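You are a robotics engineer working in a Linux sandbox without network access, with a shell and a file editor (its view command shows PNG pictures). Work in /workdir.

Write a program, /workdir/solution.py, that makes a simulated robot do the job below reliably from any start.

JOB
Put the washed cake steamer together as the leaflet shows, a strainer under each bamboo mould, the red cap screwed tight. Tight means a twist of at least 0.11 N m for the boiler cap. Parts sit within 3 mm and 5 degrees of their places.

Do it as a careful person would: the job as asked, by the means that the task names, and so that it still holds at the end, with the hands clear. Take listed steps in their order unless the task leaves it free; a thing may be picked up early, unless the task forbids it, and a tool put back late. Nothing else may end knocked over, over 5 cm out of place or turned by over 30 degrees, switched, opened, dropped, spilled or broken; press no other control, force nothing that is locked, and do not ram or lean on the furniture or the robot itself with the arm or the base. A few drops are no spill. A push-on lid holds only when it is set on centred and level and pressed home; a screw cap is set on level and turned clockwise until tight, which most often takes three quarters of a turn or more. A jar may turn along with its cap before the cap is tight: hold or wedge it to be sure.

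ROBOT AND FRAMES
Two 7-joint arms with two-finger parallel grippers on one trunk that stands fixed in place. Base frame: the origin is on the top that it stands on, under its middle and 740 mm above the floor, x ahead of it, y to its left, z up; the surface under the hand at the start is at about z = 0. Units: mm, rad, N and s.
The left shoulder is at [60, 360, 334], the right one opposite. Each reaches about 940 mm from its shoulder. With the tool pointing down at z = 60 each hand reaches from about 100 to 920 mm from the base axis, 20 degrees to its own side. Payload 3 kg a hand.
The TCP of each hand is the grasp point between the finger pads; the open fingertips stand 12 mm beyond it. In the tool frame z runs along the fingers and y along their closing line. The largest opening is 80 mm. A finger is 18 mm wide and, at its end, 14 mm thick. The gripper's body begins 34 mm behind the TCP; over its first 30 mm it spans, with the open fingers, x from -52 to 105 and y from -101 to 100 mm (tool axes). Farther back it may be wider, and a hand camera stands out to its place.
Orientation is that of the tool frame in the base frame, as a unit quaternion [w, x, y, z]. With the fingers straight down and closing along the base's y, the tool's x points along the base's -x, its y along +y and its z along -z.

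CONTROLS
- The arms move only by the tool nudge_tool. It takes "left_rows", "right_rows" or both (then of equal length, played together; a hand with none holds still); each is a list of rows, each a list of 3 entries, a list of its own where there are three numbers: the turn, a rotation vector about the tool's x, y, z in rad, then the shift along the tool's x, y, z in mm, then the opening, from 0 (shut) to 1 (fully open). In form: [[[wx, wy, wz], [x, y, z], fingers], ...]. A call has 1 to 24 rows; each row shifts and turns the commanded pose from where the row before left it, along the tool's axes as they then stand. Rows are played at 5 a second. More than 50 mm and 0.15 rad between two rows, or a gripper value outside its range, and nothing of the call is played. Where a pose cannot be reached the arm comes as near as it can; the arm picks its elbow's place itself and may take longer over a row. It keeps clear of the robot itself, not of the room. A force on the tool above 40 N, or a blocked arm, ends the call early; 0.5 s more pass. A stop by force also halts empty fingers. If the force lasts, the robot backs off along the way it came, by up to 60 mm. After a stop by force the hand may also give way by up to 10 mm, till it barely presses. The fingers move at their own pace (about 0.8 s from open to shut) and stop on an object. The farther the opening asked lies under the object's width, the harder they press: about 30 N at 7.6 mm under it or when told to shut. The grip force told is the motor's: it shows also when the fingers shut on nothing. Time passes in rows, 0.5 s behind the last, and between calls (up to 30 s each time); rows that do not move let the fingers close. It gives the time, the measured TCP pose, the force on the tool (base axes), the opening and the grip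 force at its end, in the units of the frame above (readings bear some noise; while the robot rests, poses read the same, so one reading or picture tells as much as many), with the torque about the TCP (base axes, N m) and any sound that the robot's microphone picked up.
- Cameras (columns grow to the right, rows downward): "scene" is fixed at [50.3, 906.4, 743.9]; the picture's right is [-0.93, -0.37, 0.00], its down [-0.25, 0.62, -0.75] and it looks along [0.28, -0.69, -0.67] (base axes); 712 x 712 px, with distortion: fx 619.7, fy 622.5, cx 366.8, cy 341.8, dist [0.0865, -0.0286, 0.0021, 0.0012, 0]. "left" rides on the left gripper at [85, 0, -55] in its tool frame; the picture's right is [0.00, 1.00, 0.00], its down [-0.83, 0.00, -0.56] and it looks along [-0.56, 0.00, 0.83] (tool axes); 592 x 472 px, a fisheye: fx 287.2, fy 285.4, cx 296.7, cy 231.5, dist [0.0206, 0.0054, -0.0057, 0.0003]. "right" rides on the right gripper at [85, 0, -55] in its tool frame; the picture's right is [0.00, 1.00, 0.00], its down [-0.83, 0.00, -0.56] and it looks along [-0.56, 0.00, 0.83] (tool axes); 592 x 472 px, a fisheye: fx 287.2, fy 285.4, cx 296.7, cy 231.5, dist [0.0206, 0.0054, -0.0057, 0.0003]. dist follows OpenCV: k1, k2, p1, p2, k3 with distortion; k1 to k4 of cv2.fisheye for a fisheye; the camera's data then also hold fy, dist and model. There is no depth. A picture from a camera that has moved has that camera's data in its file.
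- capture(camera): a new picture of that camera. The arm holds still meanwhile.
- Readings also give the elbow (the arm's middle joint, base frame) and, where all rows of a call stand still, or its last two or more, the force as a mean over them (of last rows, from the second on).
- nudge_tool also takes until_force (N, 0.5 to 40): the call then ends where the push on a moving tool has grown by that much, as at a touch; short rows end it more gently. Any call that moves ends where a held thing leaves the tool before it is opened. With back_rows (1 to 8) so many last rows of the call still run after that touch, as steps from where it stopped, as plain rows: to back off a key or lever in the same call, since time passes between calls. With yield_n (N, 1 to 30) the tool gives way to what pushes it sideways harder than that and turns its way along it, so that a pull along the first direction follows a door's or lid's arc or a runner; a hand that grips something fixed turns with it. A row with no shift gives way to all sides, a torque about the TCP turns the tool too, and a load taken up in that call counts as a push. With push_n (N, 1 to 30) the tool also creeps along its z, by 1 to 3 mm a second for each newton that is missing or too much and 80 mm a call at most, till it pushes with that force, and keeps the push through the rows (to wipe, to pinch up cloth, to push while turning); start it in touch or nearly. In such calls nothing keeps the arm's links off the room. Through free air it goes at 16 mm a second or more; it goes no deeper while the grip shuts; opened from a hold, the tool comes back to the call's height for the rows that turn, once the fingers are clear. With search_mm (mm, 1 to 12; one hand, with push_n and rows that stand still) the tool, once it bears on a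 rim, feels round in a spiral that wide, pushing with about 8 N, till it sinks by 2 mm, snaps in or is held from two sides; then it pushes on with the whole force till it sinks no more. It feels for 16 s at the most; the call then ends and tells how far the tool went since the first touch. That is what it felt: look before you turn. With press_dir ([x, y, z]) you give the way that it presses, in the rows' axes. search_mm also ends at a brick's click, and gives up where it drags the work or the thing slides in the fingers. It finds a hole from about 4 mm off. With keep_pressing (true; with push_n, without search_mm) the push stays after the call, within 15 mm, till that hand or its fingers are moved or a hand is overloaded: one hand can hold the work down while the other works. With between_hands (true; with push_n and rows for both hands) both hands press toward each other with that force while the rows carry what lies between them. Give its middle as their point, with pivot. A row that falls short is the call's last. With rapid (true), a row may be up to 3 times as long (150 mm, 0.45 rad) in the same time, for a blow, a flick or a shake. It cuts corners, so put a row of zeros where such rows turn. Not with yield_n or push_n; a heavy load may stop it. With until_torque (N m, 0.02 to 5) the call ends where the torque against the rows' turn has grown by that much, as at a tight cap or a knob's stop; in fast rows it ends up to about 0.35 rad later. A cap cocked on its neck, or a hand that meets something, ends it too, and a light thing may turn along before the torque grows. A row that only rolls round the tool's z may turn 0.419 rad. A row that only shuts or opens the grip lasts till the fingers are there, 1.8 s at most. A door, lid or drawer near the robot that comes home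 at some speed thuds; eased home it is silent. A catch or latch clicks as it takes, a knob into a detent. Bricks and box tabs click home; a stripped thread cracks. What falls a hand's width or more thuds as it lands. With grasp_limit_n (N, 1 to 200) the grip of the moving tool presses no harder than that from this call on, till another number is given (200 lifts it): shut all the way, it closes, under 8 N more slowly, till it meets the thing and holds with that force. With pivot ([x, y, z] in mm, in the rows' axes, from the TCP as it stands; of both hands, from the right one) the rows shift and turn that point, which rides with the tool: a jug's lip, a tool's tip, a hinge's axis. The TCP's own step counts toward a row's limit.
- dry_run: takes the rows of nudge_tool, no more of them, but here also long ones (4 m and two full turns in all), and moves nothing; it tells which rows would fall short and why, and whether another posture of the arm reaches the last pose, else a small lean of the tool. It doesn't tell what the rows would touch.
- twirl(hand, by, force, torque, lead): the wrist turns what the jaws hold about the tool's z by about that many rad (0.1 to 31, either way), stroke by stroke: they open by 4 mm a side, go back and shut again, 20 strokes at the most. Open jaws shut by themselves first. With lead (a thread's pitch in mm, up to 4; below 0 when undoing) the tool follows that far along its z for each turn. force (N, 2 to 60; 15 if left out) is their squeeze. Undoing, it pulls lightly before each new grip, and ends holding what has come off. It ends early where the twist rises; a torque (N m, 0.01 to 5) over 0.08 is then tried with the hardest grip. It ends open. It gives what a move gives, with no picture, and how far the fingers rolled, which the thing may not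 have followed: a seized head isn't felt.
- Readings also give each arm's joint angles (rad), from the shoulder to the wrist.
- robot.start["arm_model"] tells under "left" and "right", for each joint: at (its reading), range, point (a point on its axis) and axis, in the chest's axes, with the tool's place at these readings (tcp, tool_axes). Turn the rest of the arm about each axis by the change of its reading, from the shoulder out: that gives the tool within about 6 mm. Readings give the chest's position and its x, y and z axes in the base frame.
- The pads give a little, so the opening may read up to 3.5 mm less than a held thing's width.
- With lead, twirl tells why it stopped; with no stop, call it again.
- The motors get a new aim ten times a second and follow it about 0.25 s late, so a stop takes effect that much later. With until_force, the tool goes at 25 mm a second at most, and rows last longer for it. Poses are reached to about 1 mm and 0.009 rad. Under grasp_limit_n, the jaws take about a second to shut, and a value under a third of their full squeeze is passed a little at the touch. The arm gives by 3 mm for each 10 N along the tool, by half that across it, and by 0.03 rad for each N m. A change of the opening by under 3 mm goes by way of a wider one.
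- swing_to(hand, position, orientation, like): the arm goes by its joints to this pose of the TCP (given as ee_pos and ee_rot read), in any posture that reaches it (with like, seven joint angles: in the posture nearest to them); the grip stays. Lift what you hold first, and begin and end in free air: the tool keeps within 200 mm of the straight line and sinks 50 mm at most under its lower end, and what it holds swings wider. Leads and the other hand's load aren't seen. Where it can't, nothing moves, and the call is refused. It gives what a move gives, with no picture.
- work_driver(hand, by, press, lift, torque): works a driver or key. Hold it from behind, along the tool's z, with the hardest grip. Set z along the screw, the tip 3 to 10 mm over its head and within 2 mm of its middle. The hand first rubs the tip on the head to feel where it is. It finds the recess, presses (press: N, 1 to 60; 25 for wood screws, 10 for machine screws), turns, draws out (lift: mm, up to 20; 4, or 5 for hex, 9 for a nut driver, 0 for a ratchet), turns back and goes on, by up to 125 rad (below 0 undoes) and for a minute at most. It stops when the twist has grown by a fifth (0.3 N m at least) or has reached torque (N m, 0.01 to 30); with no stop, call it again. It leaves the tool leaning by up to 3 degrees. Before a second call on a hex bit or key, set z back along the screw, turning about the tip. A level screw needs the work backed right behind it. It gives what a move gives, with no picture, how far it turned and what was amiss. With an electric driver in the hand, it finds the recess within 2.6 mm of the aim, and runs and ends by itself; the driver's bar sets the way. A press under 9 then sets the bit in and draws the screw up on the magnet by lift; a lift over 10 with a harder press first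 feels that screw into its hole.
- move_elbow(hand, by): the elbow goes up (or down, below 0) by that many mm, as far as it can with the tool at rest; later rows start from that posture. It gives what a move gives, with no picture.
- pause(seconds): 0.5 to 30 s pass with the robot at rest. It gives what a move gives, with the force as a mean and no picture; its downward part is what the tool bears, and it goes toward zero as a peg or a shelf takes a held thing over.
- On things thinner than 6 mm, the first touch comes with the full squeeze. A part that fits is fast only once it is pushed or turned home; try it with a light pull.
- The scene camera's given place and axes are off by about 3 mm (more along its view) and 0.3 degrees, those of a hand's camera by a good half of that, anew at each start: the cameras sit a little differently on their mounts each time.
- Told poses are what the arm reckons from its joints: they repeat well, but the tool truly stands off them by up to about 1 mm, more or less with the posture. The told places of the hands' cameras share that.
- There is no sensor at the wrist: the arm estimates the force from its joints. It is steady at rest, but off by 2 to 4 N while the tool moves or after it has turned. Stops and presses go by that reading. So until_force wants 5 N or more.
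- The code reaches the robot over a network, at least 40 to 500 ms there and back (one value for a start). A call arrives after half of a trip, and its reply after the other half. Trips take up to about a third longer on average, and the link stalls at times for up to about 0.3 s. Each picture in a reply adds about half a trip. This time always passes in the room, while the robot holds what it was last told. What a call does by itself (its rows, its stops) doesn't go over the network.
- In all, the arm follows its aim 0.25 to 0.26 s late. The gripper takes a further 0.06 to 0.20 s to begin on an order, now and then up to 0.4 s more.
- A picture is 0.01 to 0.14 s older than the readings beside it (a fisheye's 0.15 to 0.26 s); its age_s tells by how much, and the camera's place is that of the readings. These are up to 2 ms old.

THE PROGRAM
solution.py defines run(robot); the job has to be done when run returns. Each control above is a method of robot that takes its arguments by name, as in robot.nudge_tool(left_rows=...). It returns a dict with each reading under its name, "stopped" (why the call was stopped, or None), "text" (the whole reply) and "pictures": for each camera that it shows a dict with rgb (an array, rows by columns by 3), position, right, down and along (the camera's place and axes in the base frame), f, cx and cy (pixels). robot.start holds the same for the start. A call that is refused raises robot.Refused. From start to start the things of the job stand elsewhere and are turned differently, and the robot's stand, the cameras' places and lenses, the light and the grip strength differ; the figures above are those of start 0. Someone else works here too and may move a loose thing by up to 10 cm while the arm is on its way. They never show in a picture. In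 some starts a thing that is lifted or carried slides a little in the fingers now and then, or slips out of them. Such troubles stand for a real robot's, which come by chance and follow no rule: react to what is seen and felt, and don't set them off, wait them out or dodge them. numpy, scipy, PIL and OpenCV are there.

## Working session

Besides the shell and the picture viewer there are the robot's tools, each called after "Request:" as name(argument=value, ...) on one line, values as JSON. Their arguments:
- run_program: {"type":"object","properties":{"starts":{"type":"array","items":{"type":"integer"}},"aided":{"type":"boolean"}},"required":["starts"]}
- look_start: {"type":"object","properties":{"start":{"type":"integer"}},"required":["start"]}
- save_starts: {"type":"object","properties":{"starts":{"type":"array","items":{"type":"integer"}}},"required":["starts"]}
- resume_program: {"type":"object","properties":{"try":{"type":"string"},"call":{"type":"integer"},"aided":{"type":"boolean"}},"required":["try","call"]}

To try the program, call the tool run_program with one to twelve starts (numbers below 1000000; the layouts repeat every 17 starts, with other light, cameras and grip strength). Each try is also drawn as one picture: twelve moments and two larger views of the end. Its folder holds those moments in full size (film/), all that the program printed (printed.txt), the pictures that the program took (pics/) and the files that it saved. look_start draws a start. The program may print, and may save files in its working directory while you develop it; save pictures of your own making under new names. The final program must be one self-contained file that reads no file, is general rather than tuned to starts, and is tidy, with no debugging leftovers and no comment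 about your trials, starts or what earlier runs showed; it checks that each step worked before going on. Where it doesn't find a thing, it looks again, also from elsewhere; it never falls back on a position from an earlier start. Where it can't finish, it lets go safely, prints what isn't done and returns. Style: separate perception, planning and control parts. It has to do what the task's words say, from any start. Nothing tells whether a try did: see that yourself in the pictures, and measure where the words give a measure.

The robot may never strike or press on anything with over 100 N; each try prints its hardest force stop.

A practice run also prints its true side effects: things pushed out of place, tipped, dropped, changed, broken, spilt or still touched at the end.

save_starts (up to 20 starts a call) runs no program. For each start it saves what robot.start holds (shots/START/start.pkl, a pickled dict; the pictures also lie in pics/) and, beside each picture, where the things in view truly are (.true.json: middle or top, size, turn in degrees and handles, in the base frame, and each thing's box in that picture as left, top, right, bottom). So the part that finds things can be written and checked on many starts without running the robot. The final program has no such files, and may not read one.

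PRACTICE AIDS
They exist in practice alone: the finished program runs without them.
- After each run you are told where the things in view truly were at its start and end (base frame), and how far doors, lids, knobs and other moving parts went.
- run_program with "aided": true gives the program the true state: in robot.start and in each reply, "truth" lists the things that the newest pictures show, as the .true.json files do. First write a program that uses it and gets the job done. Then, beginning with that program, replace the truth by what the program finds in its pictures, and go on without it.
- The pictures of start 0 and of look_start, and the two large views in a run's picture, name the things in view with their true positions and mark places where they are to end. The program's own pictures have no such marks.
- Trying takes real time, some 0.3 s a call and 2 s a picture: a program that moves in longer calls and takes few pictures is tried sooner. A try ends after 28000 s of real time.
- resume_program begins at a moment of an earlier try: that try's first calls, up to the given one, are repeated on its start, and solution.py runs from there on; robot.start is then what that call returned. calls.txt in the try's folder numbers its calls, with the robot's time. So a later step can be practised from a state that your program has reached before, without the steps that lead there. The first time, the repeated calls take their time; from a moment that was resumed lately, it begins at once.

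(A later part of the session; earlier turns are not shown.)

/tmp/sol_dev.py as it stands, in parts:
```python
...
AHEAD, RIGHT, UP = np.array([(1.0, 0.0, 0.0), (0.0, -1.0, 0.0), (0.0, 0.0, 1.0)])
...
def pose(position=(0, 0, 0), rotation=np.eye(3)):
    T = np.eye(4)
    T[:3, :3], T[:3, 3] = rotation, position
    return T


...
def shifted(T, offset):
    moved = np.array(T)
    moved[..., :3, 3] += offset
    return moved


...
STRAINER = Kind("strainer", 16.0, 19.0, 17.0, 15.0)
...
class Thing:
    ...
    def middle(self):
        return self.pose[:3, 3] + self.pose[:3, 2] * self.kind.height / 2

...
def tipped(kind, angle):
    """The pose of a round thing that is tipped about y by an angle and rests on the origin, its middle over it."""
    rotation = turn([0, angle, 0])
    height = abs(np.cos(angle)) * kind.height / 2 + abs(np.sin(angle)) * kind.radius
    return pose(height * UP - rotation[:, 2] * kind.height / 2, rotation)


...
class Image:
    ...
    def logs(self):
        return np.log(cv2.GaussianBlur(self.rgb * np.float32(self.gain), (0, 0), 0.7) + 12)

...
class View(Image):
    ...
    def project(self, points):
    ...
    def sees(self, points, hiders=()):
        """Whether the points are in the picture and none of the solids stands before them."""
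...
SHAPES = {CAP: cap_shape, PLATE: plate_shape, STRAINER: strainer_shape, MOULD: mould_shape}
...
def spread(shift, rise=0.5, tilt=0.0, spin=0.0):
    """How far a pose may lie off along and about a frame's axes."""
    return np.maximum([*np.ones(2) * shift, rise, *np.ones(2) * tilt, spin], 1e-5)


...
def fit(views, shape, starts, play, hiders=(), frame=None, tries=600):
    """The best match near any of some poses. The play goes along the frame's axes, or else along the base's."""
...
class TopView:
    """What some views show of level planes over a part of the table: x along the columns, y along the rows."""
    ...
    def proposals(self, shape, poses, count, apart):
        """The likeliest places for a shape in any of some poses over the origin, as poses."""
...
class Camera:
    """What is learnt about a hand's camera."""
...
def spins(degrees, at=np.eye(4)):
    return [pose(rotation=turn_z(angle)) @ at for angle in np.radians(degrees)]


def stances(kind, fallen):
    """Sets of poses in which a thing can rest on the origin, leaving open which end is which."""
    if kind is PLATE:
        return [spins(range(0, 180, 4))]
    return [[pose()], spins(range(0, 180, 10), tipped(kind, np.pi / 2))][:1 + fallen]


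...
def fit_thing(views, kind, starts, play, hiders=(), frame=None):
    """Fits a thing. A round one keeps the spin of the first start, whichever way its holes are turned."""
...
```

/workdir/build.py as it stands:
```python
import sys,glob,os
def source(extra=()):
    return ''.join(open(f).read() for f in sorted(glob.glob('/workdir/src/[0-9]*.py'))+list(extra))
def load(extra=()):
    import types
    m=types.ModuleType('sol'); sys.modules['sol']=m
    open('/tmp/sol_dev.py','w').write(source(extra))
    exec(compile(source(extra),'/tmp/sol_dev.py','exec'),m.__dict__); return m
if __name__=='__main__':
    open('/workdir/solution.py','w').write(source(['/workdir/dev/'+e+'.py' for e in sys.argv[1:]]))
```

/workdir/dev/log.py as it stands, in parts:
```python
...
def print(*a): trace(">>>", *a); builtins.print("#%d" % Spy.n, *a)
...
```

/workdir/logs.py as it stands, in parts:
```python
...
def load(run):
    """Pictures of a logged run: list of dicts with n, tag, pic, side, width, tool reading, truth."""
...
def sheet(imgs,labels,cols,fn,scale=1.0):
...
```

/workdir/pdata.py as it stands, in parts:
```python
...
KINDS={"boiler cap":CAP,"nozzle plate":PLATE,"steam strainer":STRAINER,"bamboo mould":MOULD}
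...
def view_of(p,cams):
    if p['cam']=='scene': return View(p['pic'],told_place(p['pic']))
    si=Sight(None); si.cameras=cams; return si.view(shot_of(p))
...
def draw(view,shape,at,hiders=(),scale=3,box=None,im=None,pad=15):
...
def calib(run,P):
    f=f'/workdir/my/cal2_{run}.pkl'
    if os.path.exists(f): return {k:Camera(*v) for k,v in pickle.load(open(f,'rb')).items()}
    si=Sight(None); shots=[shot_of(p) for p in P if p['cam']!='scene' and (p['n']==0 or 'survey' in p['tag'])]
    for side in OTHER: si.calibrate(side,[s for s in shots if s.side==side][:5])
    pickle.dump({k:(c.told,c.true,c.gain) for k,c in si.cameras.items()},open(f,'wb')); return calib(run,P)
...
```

View /workdir/my/a.png

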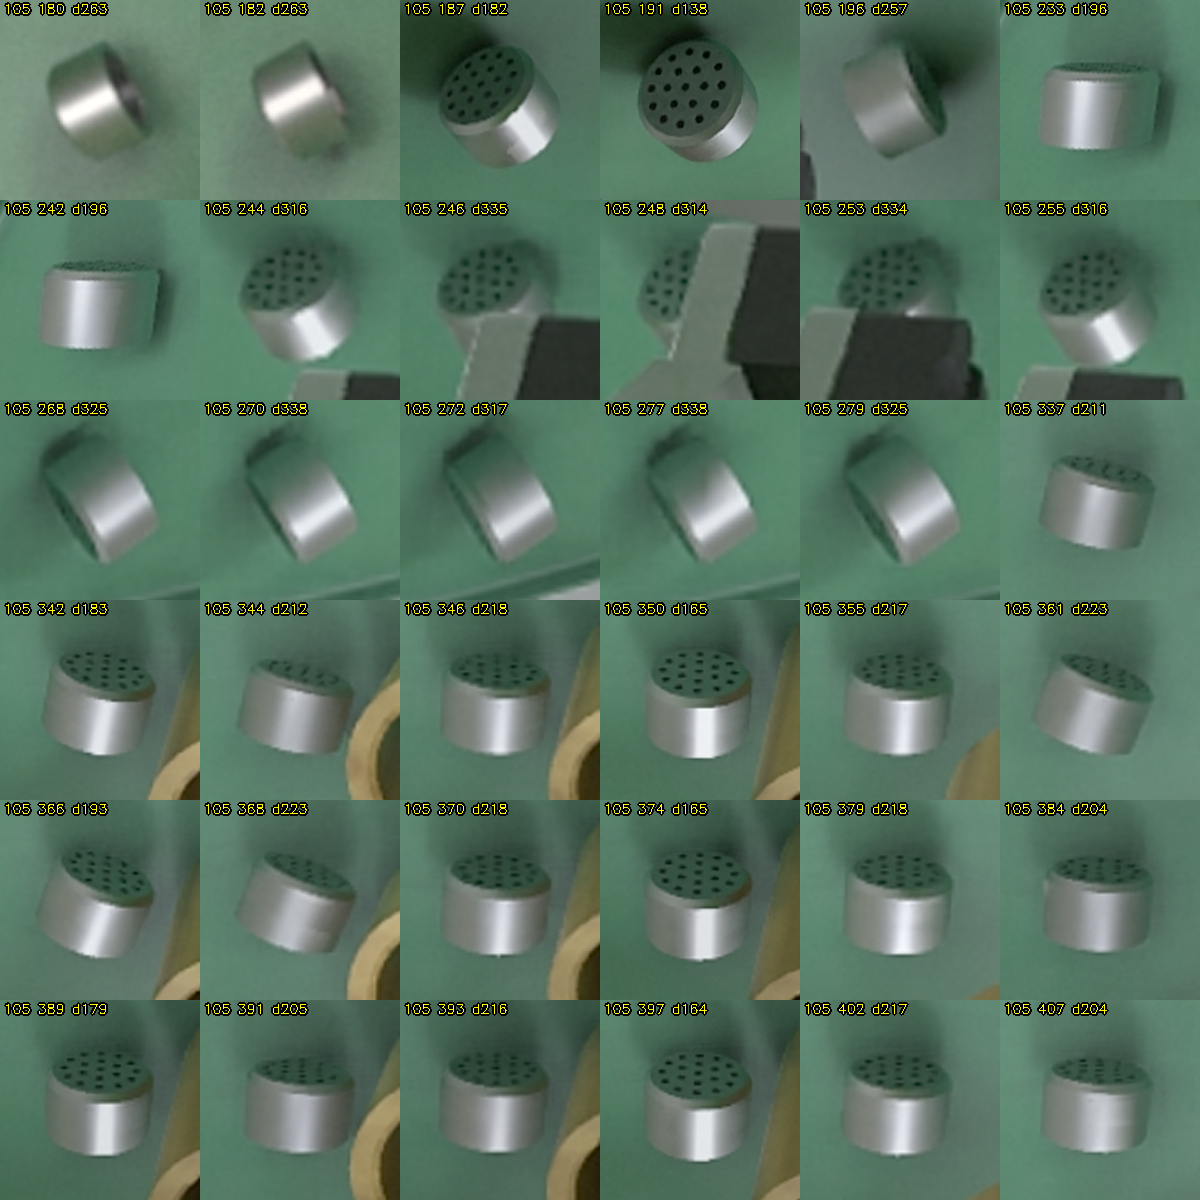

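```bash
cd /workdir && cat src/15_map.py
```

```text
# ======================================================================================
# Perception: searching the table
# ======================================================================================

class TopView:
    """What some views show of level planes over a part of the table: x along the columns, y along the rows."""

    CELL, MARGIN = 2.0, 150

    def __init__(self, views, low, high):
        self.views, self.layers = views, {}
        self.grid = np.dstack(np.meshgrid(*(np.arange(a, b, self.CELL) for a, b in zip(low, high))))

    def layer(self, z):
        """The edges' directions and the tints, from the views that see each cell best."""
        if z not in self.layers:
            points = np.dstack([self.grid, np.full(self.grid.shape[:2], z)])
            total, weights = np.zeros((6, *points.shape[:2]), np.float32), 0.01
            for view in self.views:
                pixels = np.array([view.project(row) for row in points], np.float32)
                height = abs(view.position[2] - z)
                steepness = height / np.hypot(np.linalg.norm(self.grid - view.position[:2], axis=2), height)
                weight = cv2.erode(sample(view.open_pixels, pixels, cv2.INTER_NEAREST), np.ones((3, 3)))
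                weight = np.float32(weight * (steepness ** 3 * 350 / height) ** 2)
                total[:2] += weight * np.moveaxis(Image(sample(view.rgb, pixels), view.gain).directions, 2, 0)
                total[2:] += weight * np.moveaxis(sample(view.tints, pixels), 2, 0)
                weights = weights + weight
            self.layers[z] = total / weights
        return self.layers[z]

    def agreement(self, shape, at):
        """For each cell how well the views show the level parts of a shape that has been shifted there."""
        rows = shape(carry(invert(at), 2000 * UP)[0])
        rows = rows[(rows[:, 6] != SPOT) & (np.abs(rows[:, 3:6] @ at[2, :3]) < 0.6)]
        points, tangents, looks = carry(at, rows[:, :3]), unit(rows[:, 3:6] @ at[:2, :3].T), rows[:, 6].astype(int)
        cells, levels = np.round(points[:, :2] / self.CELL).astype(int), 6 * np.round(points[:, 2] / 6)
        height, width = self.grid.shape[:2]
        total, count = np.zeros((height + 2 * self.MARGIN, width + 2 * self.MARGIN), np.float32), 0
        for z in np.unique(levels):
            chosen = np.flatnonzero(levels == z)
            if len(chosen) < 0.08 * len(rows):
                continue
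            layer = self.layer(z)
            for (column, row), (x, y), look in zip(self.MARGIN - cells[chosen], tangents[chosen], looks[chosen]):
                seen = float(y * y - x * x) * layer[0] - float(2 * x * y) * layer[1] if look == EDGE else layer[1 + look]
                total[row:row + height, column:column + width] += seen
            count += len(chosen)
        return total[self.MARGIN:-self.MARGIN, self.MARGIN:-self.MARGIN] / max(count, 1)

    def proposals(self, shape, poses, count, apart):
        """The likeliest places for a shape in any of some poses over the origin, as poses."""
        best, which = np.full(self.grid.shape[:2], -1.0), np.zeros(self.grid.shape[:2], int)
        for number, at in enumerate(poses):
            score = self.agreement(shape, at)
            which[score > best] = number
            best = np.maximum(best, score)
        rows, columns = np.nonzero((best == ndimage.maximum_filter(best, int(2 * apart / self.CELL) + 1)) & (best > 0.1))
        order = np.argsort(-best[rows, columns])[:count]
        return [shifted(poses[which[cell]], np.append(self.grid[cell], 0)) for cell in zip(rows[order], columns[order])]

    def wall(self, direction):
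        """The frame of the green wall that crosses the map, facing against a direction along x or y; None if none is seen."""
        along_wall = int(abs(direction[1]))
        profile = np.percentile(self.layer(0)[-1], 60, axis=along_wall)
        inside = (self.grid @ direction[:2]).mean(along_wall)[ndimage.minimum_filter(profile, 15) > 0.4]
        return wall_at(direction, inside.min() - 7 * self.CELL) if len(inside) else None
```

```bash
cd /workdir && export OMP_NUM_THREADS=1 OPENBLAS_NUM_THREADS=1 && cat > q14.py <<'E'
from pdata import *
# data set: views with a lying strainer or cap (true place), a few per situation
D=[]
for run in ['023_start105','023_start106','023_start107','023_start108','016_start70','016_start71','016_start73','016_start74','016_start76','016_start77']:
    st,P=logs.load(run); cams=calib(run,P); seen=set()
    for p in P:
        if p['cam']=='scene' or not p['truth']: continue
        for t in p['truth']:
            if t['name'] in ('steam strainer','boiler cap') and 60<t['tilt']<120 and t['centre'][2]<30:
                v=view_of(p,cams); c=np.array(t['centre'],float); d=np.linalg.norm(v.position-c)
                key=(t['name'],tuple(np.round(v.position/50)),tuple(np.round(c/20)))
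                if d>380 or not v.sees(c[None]+np.array([(0,0,0),(20,0,0),(-20,0,0),(0,20,0),(0,-20,0)])).all() or key in seen: continue
                if p['reading'][p['cam']+'_gripper_force']>5 and p['reading'][p['cam']+'_width']>10: continue
                seen.add(key); D.append(dict(run=run,p=p,t=t,cams={k:(c.told,c.true,c.gain) for k,c in cams.items()}))
                print(run,p['n'],p['tag'][-30:],t['name'],t['centre'],t['yaw'],'d%.0f'%d)
pickle.dump(D,open('my/lying.pkl','wb'))
E
python3 q14.py
```

```text
023_start105 42 recover/search/views_over boiler cap [477.0, -241.0, 23.0] 135.0 d247
023_start105 47 do/put_aside/take boiler cap [477.0, -241.0, 23.0] 135.0 d160
023_start105 49 do/put_aside/take boiler cap [477.0, -241.0, 23.0] 135.0 d160
023_start105 53 do/put_aside/take boiler cap [477.0, -241.0, 23.0] 135.0 d130
023_start105 180 recover/search/views_over steam strainer [426.0, 299.0, 20.0] 27.0 d263
023_start105 182 recover/search/views_over steam strainer [426.0, 299.0, 20.0] 27.0 d263
023_start105 187 do/put_aside/take steam strainer [426.0, 299.0, 20.0] 27.0 d182
023_start105 191 do/put_aside/take steam strainer [426.0, 299.0, 20.0] 27.0 d138
023_start105 196 recover/search/views_over steam strainer [426.0, 299.0, 20.0] 27.0 d257
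023_start105 233 work/do/take steam strainer [426.0, 299.0, 20.0] 27.0 d196
023_start105 255 do/fit_on/release steam strainer [426.0, 299.0, 20.0] 27.0 d316
023_start105 277 do/fit_on/release steam strainer [426.0, 299.0, 20.0] 27.0 d338
023_start105 279 do/fit_on/release steam strainer [426.0, 299.0, 20.0] 27.0 d325
023_start105 342 free_hands/set_down/release steam strainer [426.0, 299.0, 20.0] 27.0 d183
023_start105 344 free_hands/set_down/release steam strainer [426.0, 299.0, 20.0] 27.0 d212
023_start105 368 free_hands/set_down/release steam strainer [426.0, 299.0, 20.0] 27.0 d223
023_start105 391 free_hands/set_down/release steam strainer [426.0, 299.0, 20.0] 27.0 d205
023_start106 51 recover/search/views_over boiler cap [447.0, -290.0, 23.0] -15.0 d254
023_start106 56 do/put_aside/take boiler cap [447.0, -290.0, 23.0] -15.0 d149
023_start106 60 do/put_aside/take boiler cap [447.0, -290.0, 23.0] -15.0 d123
023_start106 169 recover/search/views_over steam strainer [327.0, 296.0, 20.0] 135.0 d270
023_start106 174 do/put_aside/take steam strainer [327.0, 296.0, 20.0] 135.0 d154
023_start106 178 do/put_aside/take steam strainer [327.0, 296.0, 20.0] 135.0 d127
023_start107 60 put_aside/set_down/release boiler cap [455.0, -268.0, 23.0] -99.0 d162
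023_start107 62 put_aside/set_down/release boiler cap [455.0, -268.0, 23.0] -99.0 d204
023_start107 67 do/put_aside/take boiler cap [455.0, -268.0, 23.0] -99.0 d181
023_start107 71 do/put_aside/take boiler cap [455.0, -268.0, 23.0] -99.0 d139
023_start107 221 put_aside/set_down/release steam strainer [389.0, 374.0, 20.0] 0.0 d161
023_start107 223 put_aside/set_down/release steam strainer [389.0, 374.0, 20.0] 0.0 d204
023_start107 229 do/put_aside/take steam strainer [389.0, 374.0, 20.0] 0.0 d151
023_start108 38 recover/search/views_over boiler cap [294.0, 320.0, 23.0] -19.0 d257
023_start108 41 do/put_aside/take boiler cap [294.0, 320.0, 23.0] -19.0 d157
023_start108 45 do/put_aside/take boiler cap [294.0, 320.0, 23.0] -19.0 d149
023_start108 49 do/put_aside/take boiler cap [294.0, 320.0, 23.0] -19.0 d125
023_start108 179 put_aside/set_down/release steam strainer [394.0, 436.0, 20.0] 81.0 d164
023_start108 181 put_aside/set_down/release steam strainer [394.0, 436.0, 20.0] 81.0 d208
023_start108 185 do/put_aside/take steam strainer [394.0, 436.0, 20.0] 81.0 d144
023_start108 189 do/put_aside/take steam strainer [394.0, 436.0, 20.0] 81.0 d119
016_start71 38 recover/search/views_over boiler cap [478.0, -242.0, 23.0] 135.0 d248
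016_start71 43 do/put_aside/take boiler cap [478.0, -242.0, 23.0] 135.0 d165
016_start71 47 do/put_aside/take boiler cap [478.0, -242.0, 23.0] 135.0 d134
016_start73 61 put_aside/set_down/release boiler cap [455.0, -266.0, 23.0] -7.0 d163
016_start73 63 put_aside/set_down/release boiler cap [455.0, -266.0, 23.0] -7.0 d207
016_start73 69 do/put_aside/take boiler cap [455.0, -266.0, 23.0] -7.0 d143
016_start73 73 do/put_aside/take boiler cap [455.0, -266.0, 23.0] -7.0 d121
016_start73 210 put_aside/set_down/release steam strainer [397.0, 328.0, 19.0] 36.0 d169
016_start73 212 put_aside/set_down/release steam strainer [397.0, 328.0, 19.0] 36.0 d211
016_start73 218 do/put_aside/take steam strainer [397.0, 328.0, 19.0] 36.0 d149
016_start74 51 recover/search/views_over boiler cap [341.0, -231.0, 23.0] -105.0 d252
016_start74 53 recover/search/views_over boiler cap [341.0, -231.0, 23.0] -105.0 d257
016_start74 57 do/put_aside/take boiler cap [341.0, -231.0, 23.0] -105.0 d197
016_start74 61 do/put_aside/take boiler cap [341.0, -231.0, 23.0] -105.0 d135
016_start74 221 put_aside/set_down/release steam strainer [395.0, 360.0, 20.0] -91.0 d209
016_start74 223 recover/search/views_over steam strainer [395.0, 360.0, 20.0] -91.0 d255
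016_start74 229 recover/search/views_over steam strainer [395.0, 360.0, 20.0] -91.0 d273
016_start74 231 recover/search/views_over steam strainer [395.0, 360.0, 20.0] -91.0 d313
016_start74 233 recover/search/views_over steam strainer [395.0, 360.0, 20.0] -91.0 d321
016_start74 235 recover/search/views_over steam strainer [395.0, 360.0, 20.0] -91.0 d329
016_start74 237 recover/search/views_over steam strainer [395.0, 360.0, 20.0] -91.0 d336
016_start74 341 do/fit_on/release steam strainer [395.0, 360.0, 20.0] -91.0 d339
```

```bash
cd /workdir && for r in 106 107 108; do echo == $r; awk '/DROP strainer/{f=1} /fit_on/{f=0} f' runs/023_start$r/trace.txt | grep -v "dry_r\|swing\|nudge\|e0.00 c0.00" | sed 's/head pan, tilt: \[[^]]*\]//' | cut -c1-170 | head -48; done
```

```text
== 106
>>> DROP strainer [389.9 360.5  75.7] 85.0
>>> Trouble: the strainer has left the fingers
  #169 t0 search/views_over/shots_over captu l  
      locate strainer [379.9 118.6  92.9] lean 1.7 moved [ 2.5  2.6 -9.7] e0.35 c0.35 v0.77 s0.35 err [  52.8 -177.2   82.4] (true tilt 90)
      locate strainer [296.9 119.8  92.5] lean 3.1 moved [ 3.4  1.6 -9.9] e0.33 c0.33 v0.77 s0.33 err [ -29.9 -175.7   82. ] (true tilt 90)
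      right_way_round strainer [327.  293.1   3.3] lean 4.9 moved [-0.4 -0.2  0.1] e0.44 c0.10 v1.00 s0.30 err [ 0.8 -2.8 -7.3] (true tilt 90)
      strangers strainer [201.  401.6   2.7] lean 3.2 moved [ 0.1 -0.7 -1.3] e0.44 c0.44 v0.98 s0.44 err [ 25.5 -11.2  -1.8] (true tilt 0)
      strangers strainer [201.  401.5   2.5] lean 3.8 moved [-0.  -0.1 -0.2] e0.45 c0.45 v0.99 s0.45 err [ 25.4 -11.3  -2. ] (true tilt 0)
      strangers strainer [319.3 289.7  19.5] lean 91.6 moved [ 3.7 -2.6 -0.5] e0.65 c0.65 v1.00 s0.65 err [-0.8  0.3 -0.7] (true tilt 90)
      strangers strainer [319.3 289.5  19.5] lean 91.8 moved [ 0.  -0.1 -0. ] e0.65 c0.65 v1.00 s0.65 err [-0.9  0.2 -0.8] (true tilt 90)
      strangers strainer [480.  486.9  20.6] lean 91.0 moved [0.4 0.  0.2] e0.44 c0.44 v1.00 s0.44 err [159.6 197.7   0.4] (true tilt 90)
      strangers strainer [477.1 277.6  21.7] lean 97.2 moved [ 2.6 -5.4  1.7] e0.45 c0.45 v0.69 s0.45 err [149.4  -9.    0.5] (true tilt 90)
      strangers strainer [477.3 277.6  21.8] lean 97.8 moved [ 0.2 -0.   0.1] e0.49 c0.49 v0.66 s0.49 err [149.8  -9.    0.5] (true tilt 90)
  #174 t0 put_aside/take/look captu r  
      right_way_round strainer [320.2 289.   19.8] lean 90.6 moved [ 0.9 -0.5  0.3] e0.73 c0.86 v1.00 s0.78 err [-0.1 -0.2 -0.3] (true tilt 90)
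      locate strainer [320.2 289.   19.8] lean 90.6 moved [ 0.9 -0.5  0.3] e0.73 c0.86 v1.00 s0.78 err [-0.1 -0.2 -0.3] (true tilt 90)
  #178 t0 put_aside/take/look captu r  
      right_way_round strainer [320.4 289.6  20.1] lean 90.2 moved [0.2 0.6 0.3] e0.71 c0.90 v1.00 s0.78 err [0.2 0.3 0. ] (true tilt 90)
      locate strainer [320.4 289.6  20.1] lean 90.2 moved [0.2 0.6 0.3] e0.71 c0.90 v1.00 s0.78 err [0.2 0.3 0. ] (true tilt 90)
  #183 t0 set_down/bring/look captu r  
      in_hand strainer [320.7 288.9 104.7] lean 90.4 moved [ 0.9 -0.7  0. ] e0.73 c0.92 v0.95 s0.81 err [ 1.3 -0.3 -0.4] (true tilt 90)
      in_hand strainer [320.3 289.3 104.7] lean 90.6 moved [ 0.5 -0.3  2.1] e0.76 c0.92 v0.95 s0.82 err [ 1.1 -0.1 -0.4] (true tilt 90)
  #187 t0 put_aside/set_down/look captu r  
      in_hand strainer [456.9 260.7 112.2] lean 27.8 moved [-0.5 -0.9  0.4] e0.83 c0.91 v0.95 s0.86 err [ 0.  -0.1  0.6] (true tilt 27)
      in_hand strainer [457.  261.2 112.1] lean 27.4 moved [-0.4 -0.4  2.3] e0.85 c0.91 v0.94 s0.87 err [0.1 0.1 0.5] (true tilt 27)
  #192 t0 set_down/release/look captu r  
  #194 t0 set_down/release/look captu r  
      right_way_round strainer [387.7 290.1   4.4] lean 0.6 moved [-2.   0.1  0.4] e0.82 c0.85 v1.00 s0.83 err [-0.4  0.  -0.1] (true tilt 0)
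      locate strainer [387.9 290.    4.6] lean 0.8 moved [-1.9  0.1  0.6] e0.79 c0.89 v1.00 s0.83 err [-0.2  0.   0.1] (true tilt 0)
  #196 t0 do/take/look captu r  
      right_way_round strainer [387.4 289.8   4.5] lean 0.8 moved [-0.5 -0.2 -0.1] e0.69 c0.87 v1.00 s0.76 err [-0.7 -0.2  0. ] (true tilt 0)
      locate strainer [387.4 289.8   4.5] lean 0.8 moved [-0.5 -0.2 -0.1] e0.69 c0.87 v1.00 s0.76 err [-0.7 -0.2  0. ] (true tilt 0)
  #200 t0 do/take/look captu r  
      right_way_round strainer [387.9 289.9   4.3] lean 0.6 moved [ 0.4  0.1 -0.2] e0.67 c0.90 v1.00 s0.76 err [-0.2 -0.  -0.2] (true tilt 0)
      locate strainer [387.9 289.9   4.3] lean 0.6 moved [ 0.4  0.1 -0.2] e0.67 c0.90 v1.00 s0.76 err [-0.2 -0.  -0.2] (true tilt 0)
== 107
>>> DROP strainer [389.9 359.8  96.4] 85.0
>>> Trouble: the strainer has left the fingers
  #176 t0 search/views_over/shots_over captu l  
      locate strainer [379.5 119.5  96.6] lean 2.5 moved [ 1.7  2.2 -6.2] e0.29 c0.29 v0.90 s0.29 err [ -27.3 -240.1   92.1] (true tilt 180)
      locate strainer [296.  121.6  93.7] lean 5.7 moved [ 2.2  2.  -9.1] e0.39 c0.39 v0.76 s0.39 err [142.5 116.4  93.2] (true tilt 0)
      strangers strainer [406.2 360.1   4.8] lean 7.6 moved [0.5 0.7 0.8] e0.90 c-0.02 v1.00 s0.53 err [0.3 0.7 0.2] (true tilt 180)
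      right_way_round strainer [406.  359.9   4.9] lean 8.6 moved [-0.2 -0.2  0.1] e0.90 c-0.02 v1.00 s0.53 err [0.2 0.6 0.3] (true tilt 180)
      strangers strainer [407.4 360.7  23.7] lean 172.9 moved [-1.  -0.6  0.1] e0.91 c0.91 v1.00 s0.91 err [-0.6  0.1  0.3] (true tilt 180)
      strangers strainer [476.6 280.6  22. ] lean 96.9 moved [ 3.3 -5.5  2. ] e0.46 c0.46 v0.66 s0.46 err [ 68.9 -70.    6.8] (true tilt 180)
      strangers strainer [476.7 280.6  22. ] lean 97.6 moved [0.1 0.  0.1] e0.48 c0.48 v0.69 s0.48 err [ 69.2 -70.    6.8] (true tilt 180)
  #181 t0 put_aside/take/look captu r  
      right_way_round strainer [405.7 359.3   5.2] lean 6.7 moved [ 0.2 -0.1  0.3] e0.75 c0.28 v1.00 s0.56 err [-0.3 -0.2  0.6] (true tilt 180)
      locate strainer [406.3 359.7  23.8] lean 173.7 moved [-1.1 -1.   0.1] e0.76 c0.76 v1.00 s0.76 err [-1.6 -0.8  0.4] (true tilt 180)
  #185 t0 put_aside/take/look captu r  
      right_way_round strainer [404.9 358.4   4.9] lean 7.4 moved [ 0.3 -0.3 -0.1] e0.63 c0.39 v1.00 s0.53 err [-1.1 -1.   0.3] (true tilt 180)
      locate strainer [406.3 359.1  23.1] lean 176.0 moved [-0.  -0.6 -0.8] e0.76 c0.76 v1.00 s0.76 err [-1.3 -1.3 -0.4] (true tilt 180)
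  #190 t0 set_down/bring/look captu r  
      in_hand strainer [408.6 360.3 129.3] lean 176.5 moved [0.2 0.5 0.3] e0.73 c0.73 v0.84 s0.73 err [-0.9 -2.   0.8] (true tilt 180)
      in_hand strainer [412.2 363.  127.4] lean 176.6 moved [3.9 3.2 0.4] e0.81 c0.81 v0.87 s0.81 err [ 2.7  0.8 -1.1] (true tilt 180)
  #193 t0 put_aside/set_down/look captu r  
      in_hand strainer [416.6 313.2 125. ] lean 105.0 moved [-0.1  0.1  0.6] e0.69 c0.69 v0.87 s0.69 err [ 0.1  0.2 -1.4] (true tilt 108)
      in_hand strainer [416.6 313.1 125.5] lean 104.5 moved [-0.1 -0.   3. ] e0.69 c0.69 v0.87 s0.69 err [ 0.1  0.1 -0.9] (true tilt 108)
  #198 t0 set_down/release/look captu r  
  #200 t0 set_down/release/look captu r  
      locate strainer [393.1 353.7  20. ] lean 90.2 moved [-2.2  1.6  0. ] e0.19 c0.19 v1.00 s0.19 err [ 16.9 -17.3   6. ] (true tilt 180)
>>> Trouble: the strainer is no longer where it was
  #202 t0 search/views_over/shots_over captu r  
      locate strainer [293.6 119.4 103.5] lean 0.3 moved [-0.2 -0.1  0.7] e0.42 c0.42 v0.10 s0.30 err [139.7 113.4 103. ] (true tilt 0)
      strangers strainer [371.2 379.5   6.3] lean 2.1 moved [0.5 0.8 2.3] e0.90 c0.03 v1.00 s0.55 err [0.  0.7 1.8] (true tilt 180)
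      right_way_round strainer [371.3 379.6   6.7] lean 3.0 moved [0.1 0.1 0.4] e0.90 c0.04 v1.00 s0.56 err [0.  1.  2.2] (true tilt 180)
      strangers strainer [371.  379.5  25.6] lean 178.3 moved [ 0.2 -0.5  0.3] e0.90 c0.90 v1.00 s0.90 err [0.2 0.3 2.1] (true tilt 180)
      strangers strainer [214.6 451.    4. ] lean 0.9 moved [-0.1  0.3 -0. ] e0.42 c0.42 v1.00 s0.42 err [ 25.5 -13.1  -0.5] (true tilt 0)
      strangers strainer [214.5 450.6   3.9] lean 1.4 moved [-0.1 -0.3 -0.1] e0.42 c0.42 v1.00 s0.42 err [ 25.3 -13.5  -0.6] (true tilt 0)
  #204 t0 put_aside/take/look captu r  
      right_way_round strainer [371.9 377.7   6.4] lean 2.1 moved [ 0.4 -1.5 -0.3] e0.81 c0.38 v1.00 s0.64 err [ 0.6 -1.1  1.8] (true tilt 180)
      locate strainer [371.6 377.7  25. ] lean 179.3 moved [ 0.7 -1.8 -0.7] e0.86 c0.86 v1.00 s0.86 err [ 0.7 -1.3  1.5] (true tilt 180)
      strangers strainer [389.2 357.9   4.2] lean 0.2 moved [-0.5  0.1  0.2] e0.46 c0.36 v0.95 s0.42 err [ 18.2 -21.1  -0.3] (true tilt 180)
      strangers strainer [234.4 353.8   4. ] lean 0.1 moved [ 0.6  2.1 -0. ] e0.43 c0.43 v1.00 s0.43 err [ 31.4 -14.2  -0.5] (true tilt 0)
  #208 t0 put_aside/take/look captu r  
      right_way_round strainer [372.  377.7   3.8] lean 2.0 moved [ 0.2 -0.1 -2.2] e0.61 c0.59 v1.00 s0.60 err [ 0.9 -1.  -0.7] (true tilt 180)
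      locate strainer [371.8 378.8  23.4] lean 179.3 moved [ 0.1  1.1 -1.5] e0.76 c0.76 v1.00 s0.76 err [ 0.7 -0.1 -0.1] (true tilt 180)
  #213 t0 set_down/bring/look captu r  
      in_hand strainer [370.9 379.5 129.9] lean 179.0 moved [-0.  -0.1 -0.3] e0.81 c0.81 v0.81 s0.81 err [ 1.  -0.4  0.4] (true tilt 180)
      in_hand strainer [370.8 379.9 129.8] lean 179.7 moved [-0.2  0.3  1.5] e0.82 c0.82 v0.81 s0.82 err [ 0.8 -0.1  0.3] (true tilt 180)
  #216 t0 put_aside/set_down/look captu r  
      in_hand strainer [389.4 325.1 124.2] lean 104.3 moved [ 0.   0.2 -0.1] e0.71 c0.71 v0.82 s0.71 err [0.7 0.3 0.9] (true tilt 105)
      in_hand strainer [389.4 325.9 121.5] lean 98.7 moved [ 0.   1.  -0.9] e0.73 c0.73 v0.86 s0.73 err [ 0.7  1.3 -1. ] (true tilt 105)
  #221 t0 set_down/release/look captu r  
== 108
>>> DROP strainer [389.7 440.2 120.4] 85.0
>>> Trouble: the strainer has left the fingers
  #154 t0 search/views_over/shots_over captu l  
      strangers strainer [362.3 554.5  -2.5] lean 3.3 moved [ 0.6  0.4 -2.5] e0.76 c0.76 v1.00 s0.76 err [-0.6  0.  -3. ] (true tilt 180)
      strangers strainer [362.2 554.5  -3.1] lean 4.1 moved [-0.1 -0.  -0.6] e0.76 c0.76 v1.00 s0.76 err [-0.7  0.1 -3.6] (true tilt 180)
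      strangers strainer [378.4 540.4   0.7] lean 1.8 moved [-1.3  2.3  0.7] e0.46 c0.46 v1.00 s0.46 err [ 15.7 -14.4   0.2] (true tilt 180)
      strangers strainer [378.3 540.4   0.6] lean 2.2 moved [-0.1 -0.1 -0. ] e0.44 c0.44 v1.00 s0.44 err [ 15.6 -14.5   0.1] (true tilt 180)
      strangers strainer [478.  477.1  18.5] lean 84.3 moved [ 0.3 -1.6 -1.5] e0.71 c0.71 v0.90 s0.71 err [114.1 -68.5   9.4] (true tilt 180)
      strangers strainer [478.3 477.   18.3] lean 84.0 moved [ 0.2 -0.1 -0.2] e0.72 c0.72 v0.89 s0.72 err [114.4 -68.6   9.2] (true tilt 180)
      strangers strainer [454.9 474.2  20.5] lean 86.0 moved [ 1.5 -0.5  0.5] e0.43 c0.43 v1.00 s0.43 err [ 90.6 -71.4  11.1] (true tilt 180)
      strangers strainer [455.1 474.3  20.6] lean 85.3 moved [0.3 0.  0.2] e0.45 c0.45 v1.00 s0.45 err [ 90.9 -71.3  11.4] (true tilt 180)
      locate strainer [362.2 554.4  -3.3] lean 4.4 moved [-0.1 -0.  -0.2] e0.76 c0.76 v1.00 s0.76 err [-0.7  0.2 -3.9] (true tilt 180)
  #157 t0 do/take/look captu l  
      right_way_round strainer [364.2 553.8  -3.3] lean 4.3 moved [ 2.1 -0.6  0. ] e0.77 c0.06 v1.00 s0.49 err [ 1.2 -0.5 -3.8] (true tilt 180)
      locate strainer [364.  554.6  15.6] lean 175.8 moved [ 1.6 -1.3  0. ] e0.73 c0.73 v1.00 s0.73 err [ 0.9 -1.1 -3.9] (true tilt 180)
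>>> Trouble: the strainer is the other way up than it seemed
  #162 t0 put_aside/take/look captu l  
      right_way_round strainer [361.5 555.   -3.5] lean 4.2 moved [-2.4  1.8 -0.2] e0.83 c0.39 v1.00 s0.65 err [-1.6  0.7 -4. ] (true tilt 180)
      locate strainer [362.6 555.1  17.5] lean 178.1 moved [-1.4  0.5  1.9] e0.89 c0.89 v1.00 s0.89 err [-0.7 -0.1 -2. ] (true tilt 180)
  #166 t0 put_aside/take/look captu l  
      right_way_round strainer [359.4 557.1  -2.1] lean 2.2 moved [-2.7  2.4 -0.6] e0.68 c0.53 v1.00 s0.62 err [-3.6  2.4 -2.6] (true tilt 180)
      locate strainer [361.5 555.1  17.7] lean 178.1 moved [-1.   0.1  0.2] e0.84 c0.84 v1.00 s0.84 err [-1.5 -0.2 -1.8] (true tilt 180)
  #171 t0 set_down/bring/look captu l  
      in_hand strainer [362.8 554.8 120.7] lean 176.7 moved [-0.6  0.1  0.1] e0.70 c0.70 v0.84 s0.70 err [-1.3  1.2 -0.8] (true tilt 179)
      in_hand strainer [363.8 553.8 121.5] lean 177.3 moved [ 0.3 -0.9  2.9] e0.71 c0.71 v0.82 s0.71 err [-0.7  0.6  0. ] (true tilt 179)
  #174 t0 put_aside/set_down/look captu l  
      in_hand strainer [444.7 432.7 125.3] lean 105.7 moved [0.3 0.3 1.1] e0.69 c0.69 v0.84 s0.69 err [-0.4 -0.4 -1.3] (true tilt 107)
      in_hand strainer [444.4 432.8 124.7] lean 103.6 moved [-0.1  0.3  2.5] e0.66 c0.66 v0.82 s0.66 err [-0.8 -0.3 -1.5] (true tilt 107)
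  #179 t0 set_down/release/look captu l  
  #181 t0 set_down/release/look captu l  
      locate strainer [403.2 434.1  20.6] lean 89.4 moved [ 4.1 -4.6  0.6] e0.56 c0.56 v1.00 s0.56 err [-0.2 -0.3  0.6] (true tilt 90)
  #185 t0 put_aside/take/look captu l  
      right_way_round strainer [403.5 434.3  20.2] lean 89.8 moved [ 0.3  0.2 -0.3] e0.67 c0.84 v1.00 s0.73 err [ 0.2 -0.1  0.3] (true tilt 90)
      locate strainer [403.5 434.3  20.2] lean 89.8 moved [ 0.3  0.2 -0.3] e0.67 c0.84 v1.00 s0.73 err [ 0.2 -0.1  0.3] (true tilt 90)
      strangers strainer [410.  433.4   3.9] lean 0.1 moved [-0.2 -0.5 -0.1] e0.72 c0.72 v0.07 s0.48 err [16.  -2.6 -6.6] (true tilt 90)
  #189 t0 put_aside/take/look captu l  
      right_way_round strainer [404.  434.2  20. ] lean 90.2 moved [ 0.5 -0.2 -0.2] e0.73 c0.87 v1.00 s0.78 err [ 0.7 -0.3 -0. ] (true tilt 90)
      locate strainer [404.  434.2  20. ] lean 90.2 moved [ 0.5 -0.2 -0.2] e0.73 c0.87 v1.00 s0.78 err [ 0.7 -0.3 -0. ] (true tilt 90)
  #194 t0 set_down/bring/look captu l  
      in_hand strainer [402.9 434.2 105.4] lean 90.4 moved [-0.1  0.8 -0.2] e0.77 c0.90 v0.94 s0.82 err [0.5 0.4 0.3] (true tilt 90)
      in_hand strainer [402.9 433.7 105.8] lean 91.6 moved [-0.2  0.4  2.2] e0.81 c0.92 v0.94 s0.85 err [0.5 0.2 0.5] (true tilt 90)
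  #197 t0 put_aside/set_down/look captu l  
      in_hand strainer [455.2 446.8 107.9] lean 14.9 moved [ 0.1 -0.4  0. ] e0.90 c0.92 v0.94 s0.90 err [-0.3 -0.6  0.1] (true tilt 13)
      in_hand strainer [454.9 446.8 107.7] lean 14.0 moved [-0.2 -0.4  1.8] e0.90 c0.92 v0.94 s0.91 err [-0.4 -0.6 -0.1] (true tilt 13)
  #202 t0 set_down/release/look captu l  
  #204 t0 set_down/release/look captu l  
      right_way_round strainer [388.5 431.2   4.3] lean 0.5 moved [-2.4  0.6  0.3] e0.79 c0.82 v1.00 s0.80 err [-0.6  0.2 -0.2] (true tilt 0)
      locate strainer [388.7 431.2   4.8] lean 0.5 moved [-2.2  0.5  0.8] e0.83 c0.87 v1.00 s0.84 err [-0.4  0.1  0.3] (true tilt 0)
```

```bash
cd /workdir && export OMP_NUM_THREADS=1 OPENBLAS_NUM_THREADS=1 && cat > q15.py <<'E'
from pdata import *
D=pickle.load(open('my/lying.pkl','rb')); ims=[];lab=[]
for d in D:
    p,t=d['p'],d['t']; kind=KINDS[t['name']]
    if kind is not STRAINER: continue
    v=view_of(p,{k:Camera(*c) for k,c in d['cams'].items()}); c=np.array(t['centre'],float)
    poses=stances(kind,True)[1]
    m=fit_thing([v],kind,[shifted(a,c-[0,0,16]) for a in spins(range(0,360,10),tipped(kind,np.pi/2))],spread(1.5,1,0.03,0.06)) if 0 else None
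    best=None
    for a in spins(range(0,360,15),tipped(kind,np.pi/2)):
        m=fit([v],SHAPES[kind],[shifted(a,c-[0,0,16])@s for s in spins((0,30))],spread(1,0.7,0.01,0.08),tries=100)
        if best is None or m.edges>best.edges: best=m
    top=TopView([v],c[:2]-200,c[:2]+200)
    pr=top.proposals(SHAPES[kind],[shifted(at,2*UP) for at in poses],30,12)
    dist=[np.linalg.norm(Thing(kind,q).middle[:2]-c[:2]) for q in pr]; k=int(np.argmin(dist))
    ang=np.degrees(np.arccos(abs(pr[k][:3,2]@best.pose[:3,2])))
    m=fit_thing([v],kind,[shifted(pr[k],2*UP)],spread(2.5,2.5,0.06,0.08))
    print(d['run'],p['n'],'d%.0f'%np.linalg.norm(v.position-c),'best e%.2f'%best.edges,'| rank',k,'off %.0f ang %.0f'%(dist[k],ang),'fit e%.2f s%.2f'%(m.edges,m.score))
    ims.append(draw(v,SHAPES[kind],best.pose)); lab.append(f"{d['run'][9:]} {p['n']} {best.edges:.2f}")
    d['pose']=best.pose
pickle.dump(D,open('my/lying.pkl','wb'))
logs.sheet(ims,lab,7,'my/a.png',0.62)
E
time python3 q15.py
```

```text
023_start105 180 d263 best e0.61 | rank 2 off 4 ang 89 fit e0.32 s0.32
023_start105 182 d263 best e0.48 | rank 0 off 2 ang 83 fit e0.28 s0.28
023_start105 187 d182 best e0.76 | rank 0 off 15 ang 12 fit e0.36 s0.36
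023_start105 191 d138 best e0.79 | rank 20 off 15 ang 48 fit e0.27 s0.27
023_start105 196 d257 best e0.47 | rank 0 off 20 ang 5 fit e0.25 s0.25
023_start105 233 d196 best e0.53 | rank 1 off 4 ang 77 fit e0.46 s0.46
023_start105 255 d316 best e0.55 | rank 3 off 15 ang 29 fit e0.26 s0.26
023_start105 277 d338 best e0.45 | rank 6 off 13 ang 4 fit e0.50 s0.50
023_start105 279 d325 best e0.49 | rank 5 off 13 ang 13 fit e0.49 s0.49
023_start105 342 d183 best e0.68 | rank 9 off 6 ang 14 fit e0.51 s0.51
023_start105 344 d212 best e0.58 | rank 2 off 4 ang 77 fit e0.37 s0.37
023_start105 368 d223 best e0.60 | rank 2 off 4 ang 86 fit e0.31 s0.31
023_start105 391 d205 best e0.58 | rank 3 off 4 ang 86 fit e0.44 s0.44
023_start106 169 d270 best e0.65 | rank 0 off 6 ang 85 fit e0.28 s0.28
023_start106 174 d154 best e0.72 | rank 5 off 8 ang 85 fit e0.28 s0.28
023_start106 178 d127 best e0.70 | rank 3 off 2 ang 86 fit e0.32 s0.32
023_start107 221 d161 best e0.63 | rank 0 off 0 ang 2 fit e0.61 s0.61
023_start107 223 d204 best e0.66 | rank 0 off 2 ang 0 fit e0.66 s0.66
023_start107 229 d151 best e0.66 | rank 11 off 8 ang 89 fit e0.32 s0.32
023_start108 179 d164 best e0.47 | rank 3 off 2 ang 82 fit e0.41 s0.41
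023_start108 181 d208 best e0.68 | rank 2 off 0 ang 69 fit e0.30 s0.30
023_start108 185 d144 best e0.65 | rank 1 off 2 ang 1 fit e0.66 s0.73
023_start108 189 d119 best e0.75 | rank 2 off 17 ang 81 fit e0.24 s0.24
016_start73 210 d169 best e0.51 | rank 1 off 2 ang 1 fit e0.48 s0.48
016_start73 212 d211 best e0.56 | rank 17 off 2 ang 5 fit e0.55 s0.55
016_start73 218 d149 best e0.67 | rank 2 off 2 ang 6 fit e0.66 s0.74
016_start74 221 d209 best e0.62 | rank 3 off 6 ang 2 fit e0.64 s0.64
016_start74 223 d255 best e0.37 | rank 0 off 0 ang 81 fit e0.30 s0.30
016_start74 229 d273 best e0.45 | rank 2 off 3 ang 87 fit e0.19 s0.19
016_start74 231 d313 best e0.48 | rank 11 off 8 ang 0 fit e0.46 s0.46
016_start74 233 d321 best e0.37 | rank 4 off 3 ang 81 fit e0.34 s0.34
016_start74 235 d329 best e0.46 | rank 0 off 10 ang 3 fit e0.52 s0.52
016_start74 237 d336 best e0.42 | rank 0 off 2 ang 89 fit e0.33 s0.33
016_start74 341 d339 best e0.36 | rank 2 off 12 ang 8 fit e0.35 s0.35
real	0m44.654s
user	0m38.341s
sys	0m0.252s
```

View /workdir/my/a.png

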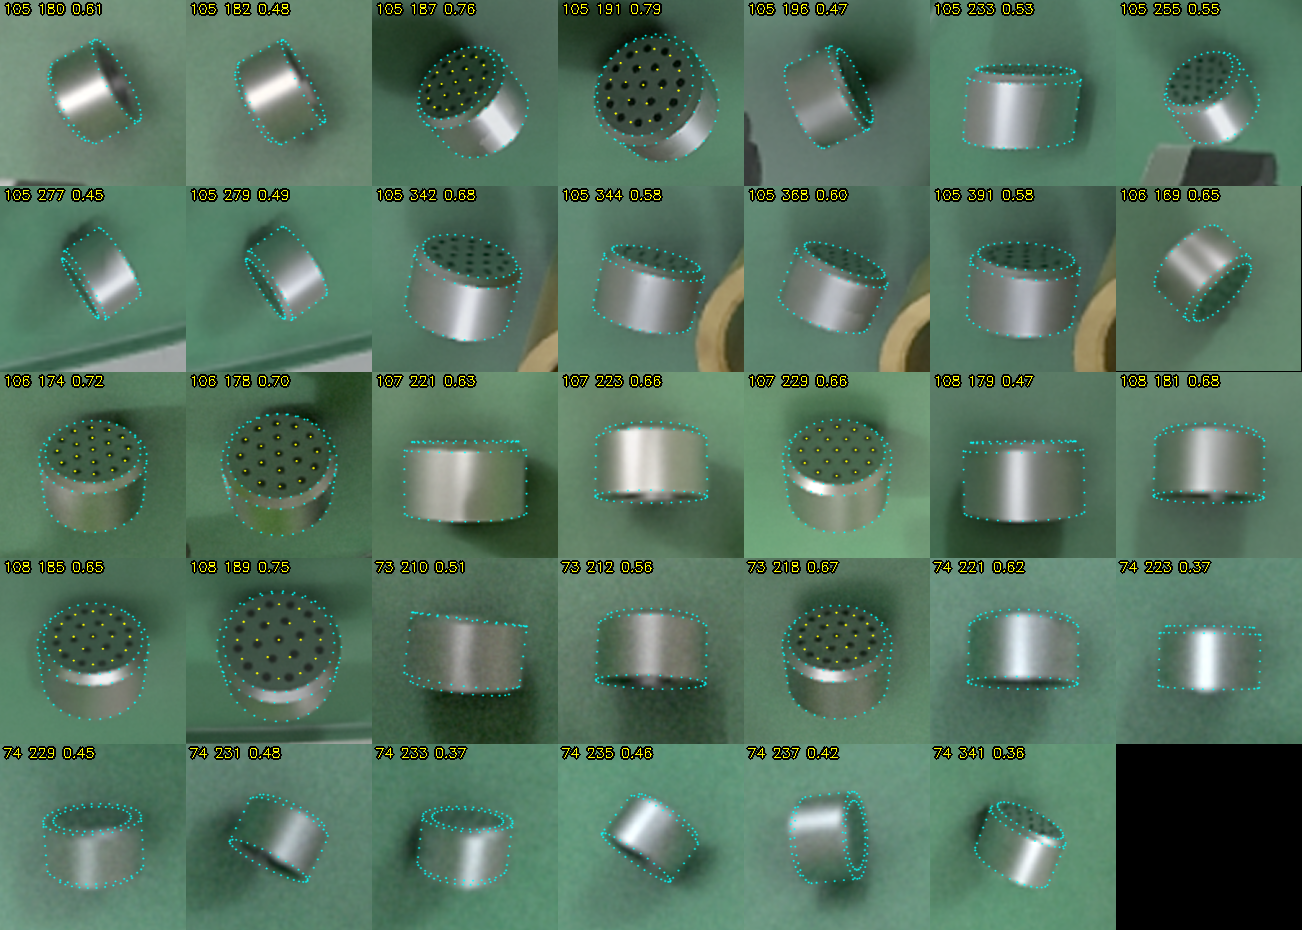

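```bash
cd /workdir && export OMP_NUM_THREADS=1 OPENBLAS_NUM_THREADS=1 && cat > q16.py <<'E'
from pdata import *
ims=[];lab=[]
for run,n,at in [('023_start108',154,(478,477,18)),('023_start105',182,(495.6,263.6,16)),('023_start105',187,(499,263.6,16)),('023_start106',169,(477,277,22))]:
    st,P=logs.load(run); cams=calib(run,P); p=[p for p in P if p['n']==n][0]; v=view_of(p,cams)
    im=(255*(v.rgb/255)**0.7).astype(np.uint8); cv2.circle(im,tuple(np.int32(v.project(np.array([at],float))[0])),28,(255,255,0),1); ims.append(im); lab.append(f'{run} {n}')
logs.sheet(ims,lab,2,'my/a.png')
E
python3 q16.py
```

```text
(no output)
```

View /workdir/my/a.png

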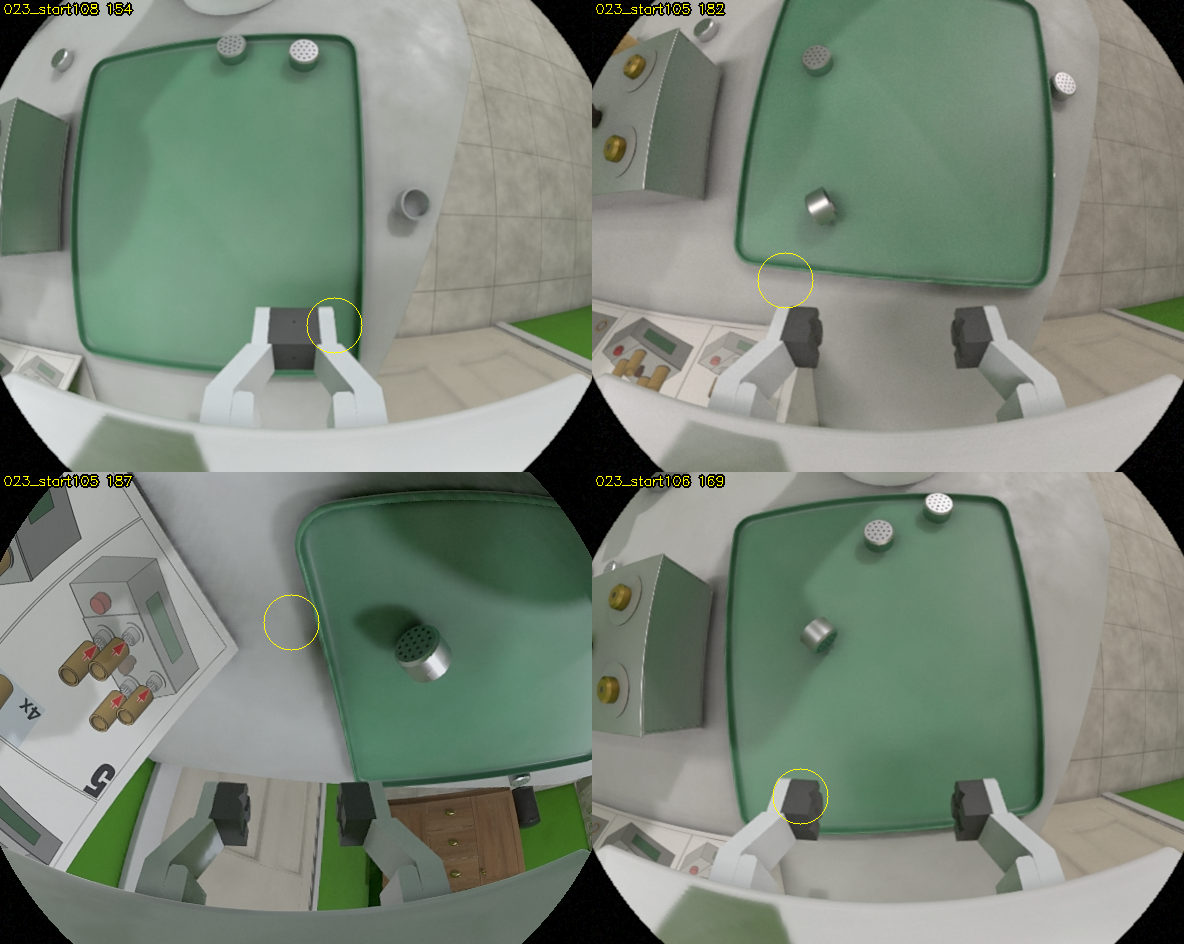

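```bash
cd /workdir && export OMP_NUM_THREADS=1 OPENBLAS_NUM_THREADS=1 && cat > q16.py <<'E'
from pdata import *
ims=[];lab=[]
for run,n,at in [('023_start108',154,(478,477,18)),('023_start106',169,(477,277,22))]:
    st,P=logs.load(run); cams=calib(run,P); p=[p for p in P if p['n']==n][0]; v=view_of(p,cams)
    print(v.width,p['reading'][p['cam']+'_width'],v.position,p['cam'])
    im=(255*(v.rgb/255)**0.7).astype(np.uint8); im[v.open_pixels==0,0]=255; cv2.circle(im,tuple(np.int32(v.project(np.array([at],float))[0])),28,(255,255,0),1); ims.append(im); lab.append(f'{run} {n}')
logs.sheet(ims,lab,2,'my/a.png')
E
python3 q16.py; grep -n "#15[0-4] " runs/023_start108/trace.txt | cut -c1-150
```

```text
0.0 0.0 [389.72 440.14 273.67] left
50.2 50.2 [388.94 360.35 274.73] left
238:  #150 t463 attempt/work/do nudge l 1 rows  [389.5, 446.8, 121.6] w0.0 F[2.1, 0.7, -5.0] head pan, tilt: [0.096, 1.122]
240:  #151 t465 shots_over/go/travel swing l dq0.005 [389.3, 446.9, 161.8] w0.0 F[2.8, 1.7, -5.2] head pan, tilt: [0.096, 1.122]
241:  #152 t468 shots_over/go/travel swing l dq0.045 [380.1, 434.9, 157.5] w0.0 F[0.8, 2.5, -5.6] head pan, tilt: [0.096, 1.122]
242:  #153 t470 shots_over/go/travel swing l dq0.139 [428.9, 440.1, 180.3] w0.0 F[-0.5, -0.3, -1.5] head pan, tilt: [0.096, 1.122]
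243:  #154 t0 search/views_over/shots_over captu l  
```

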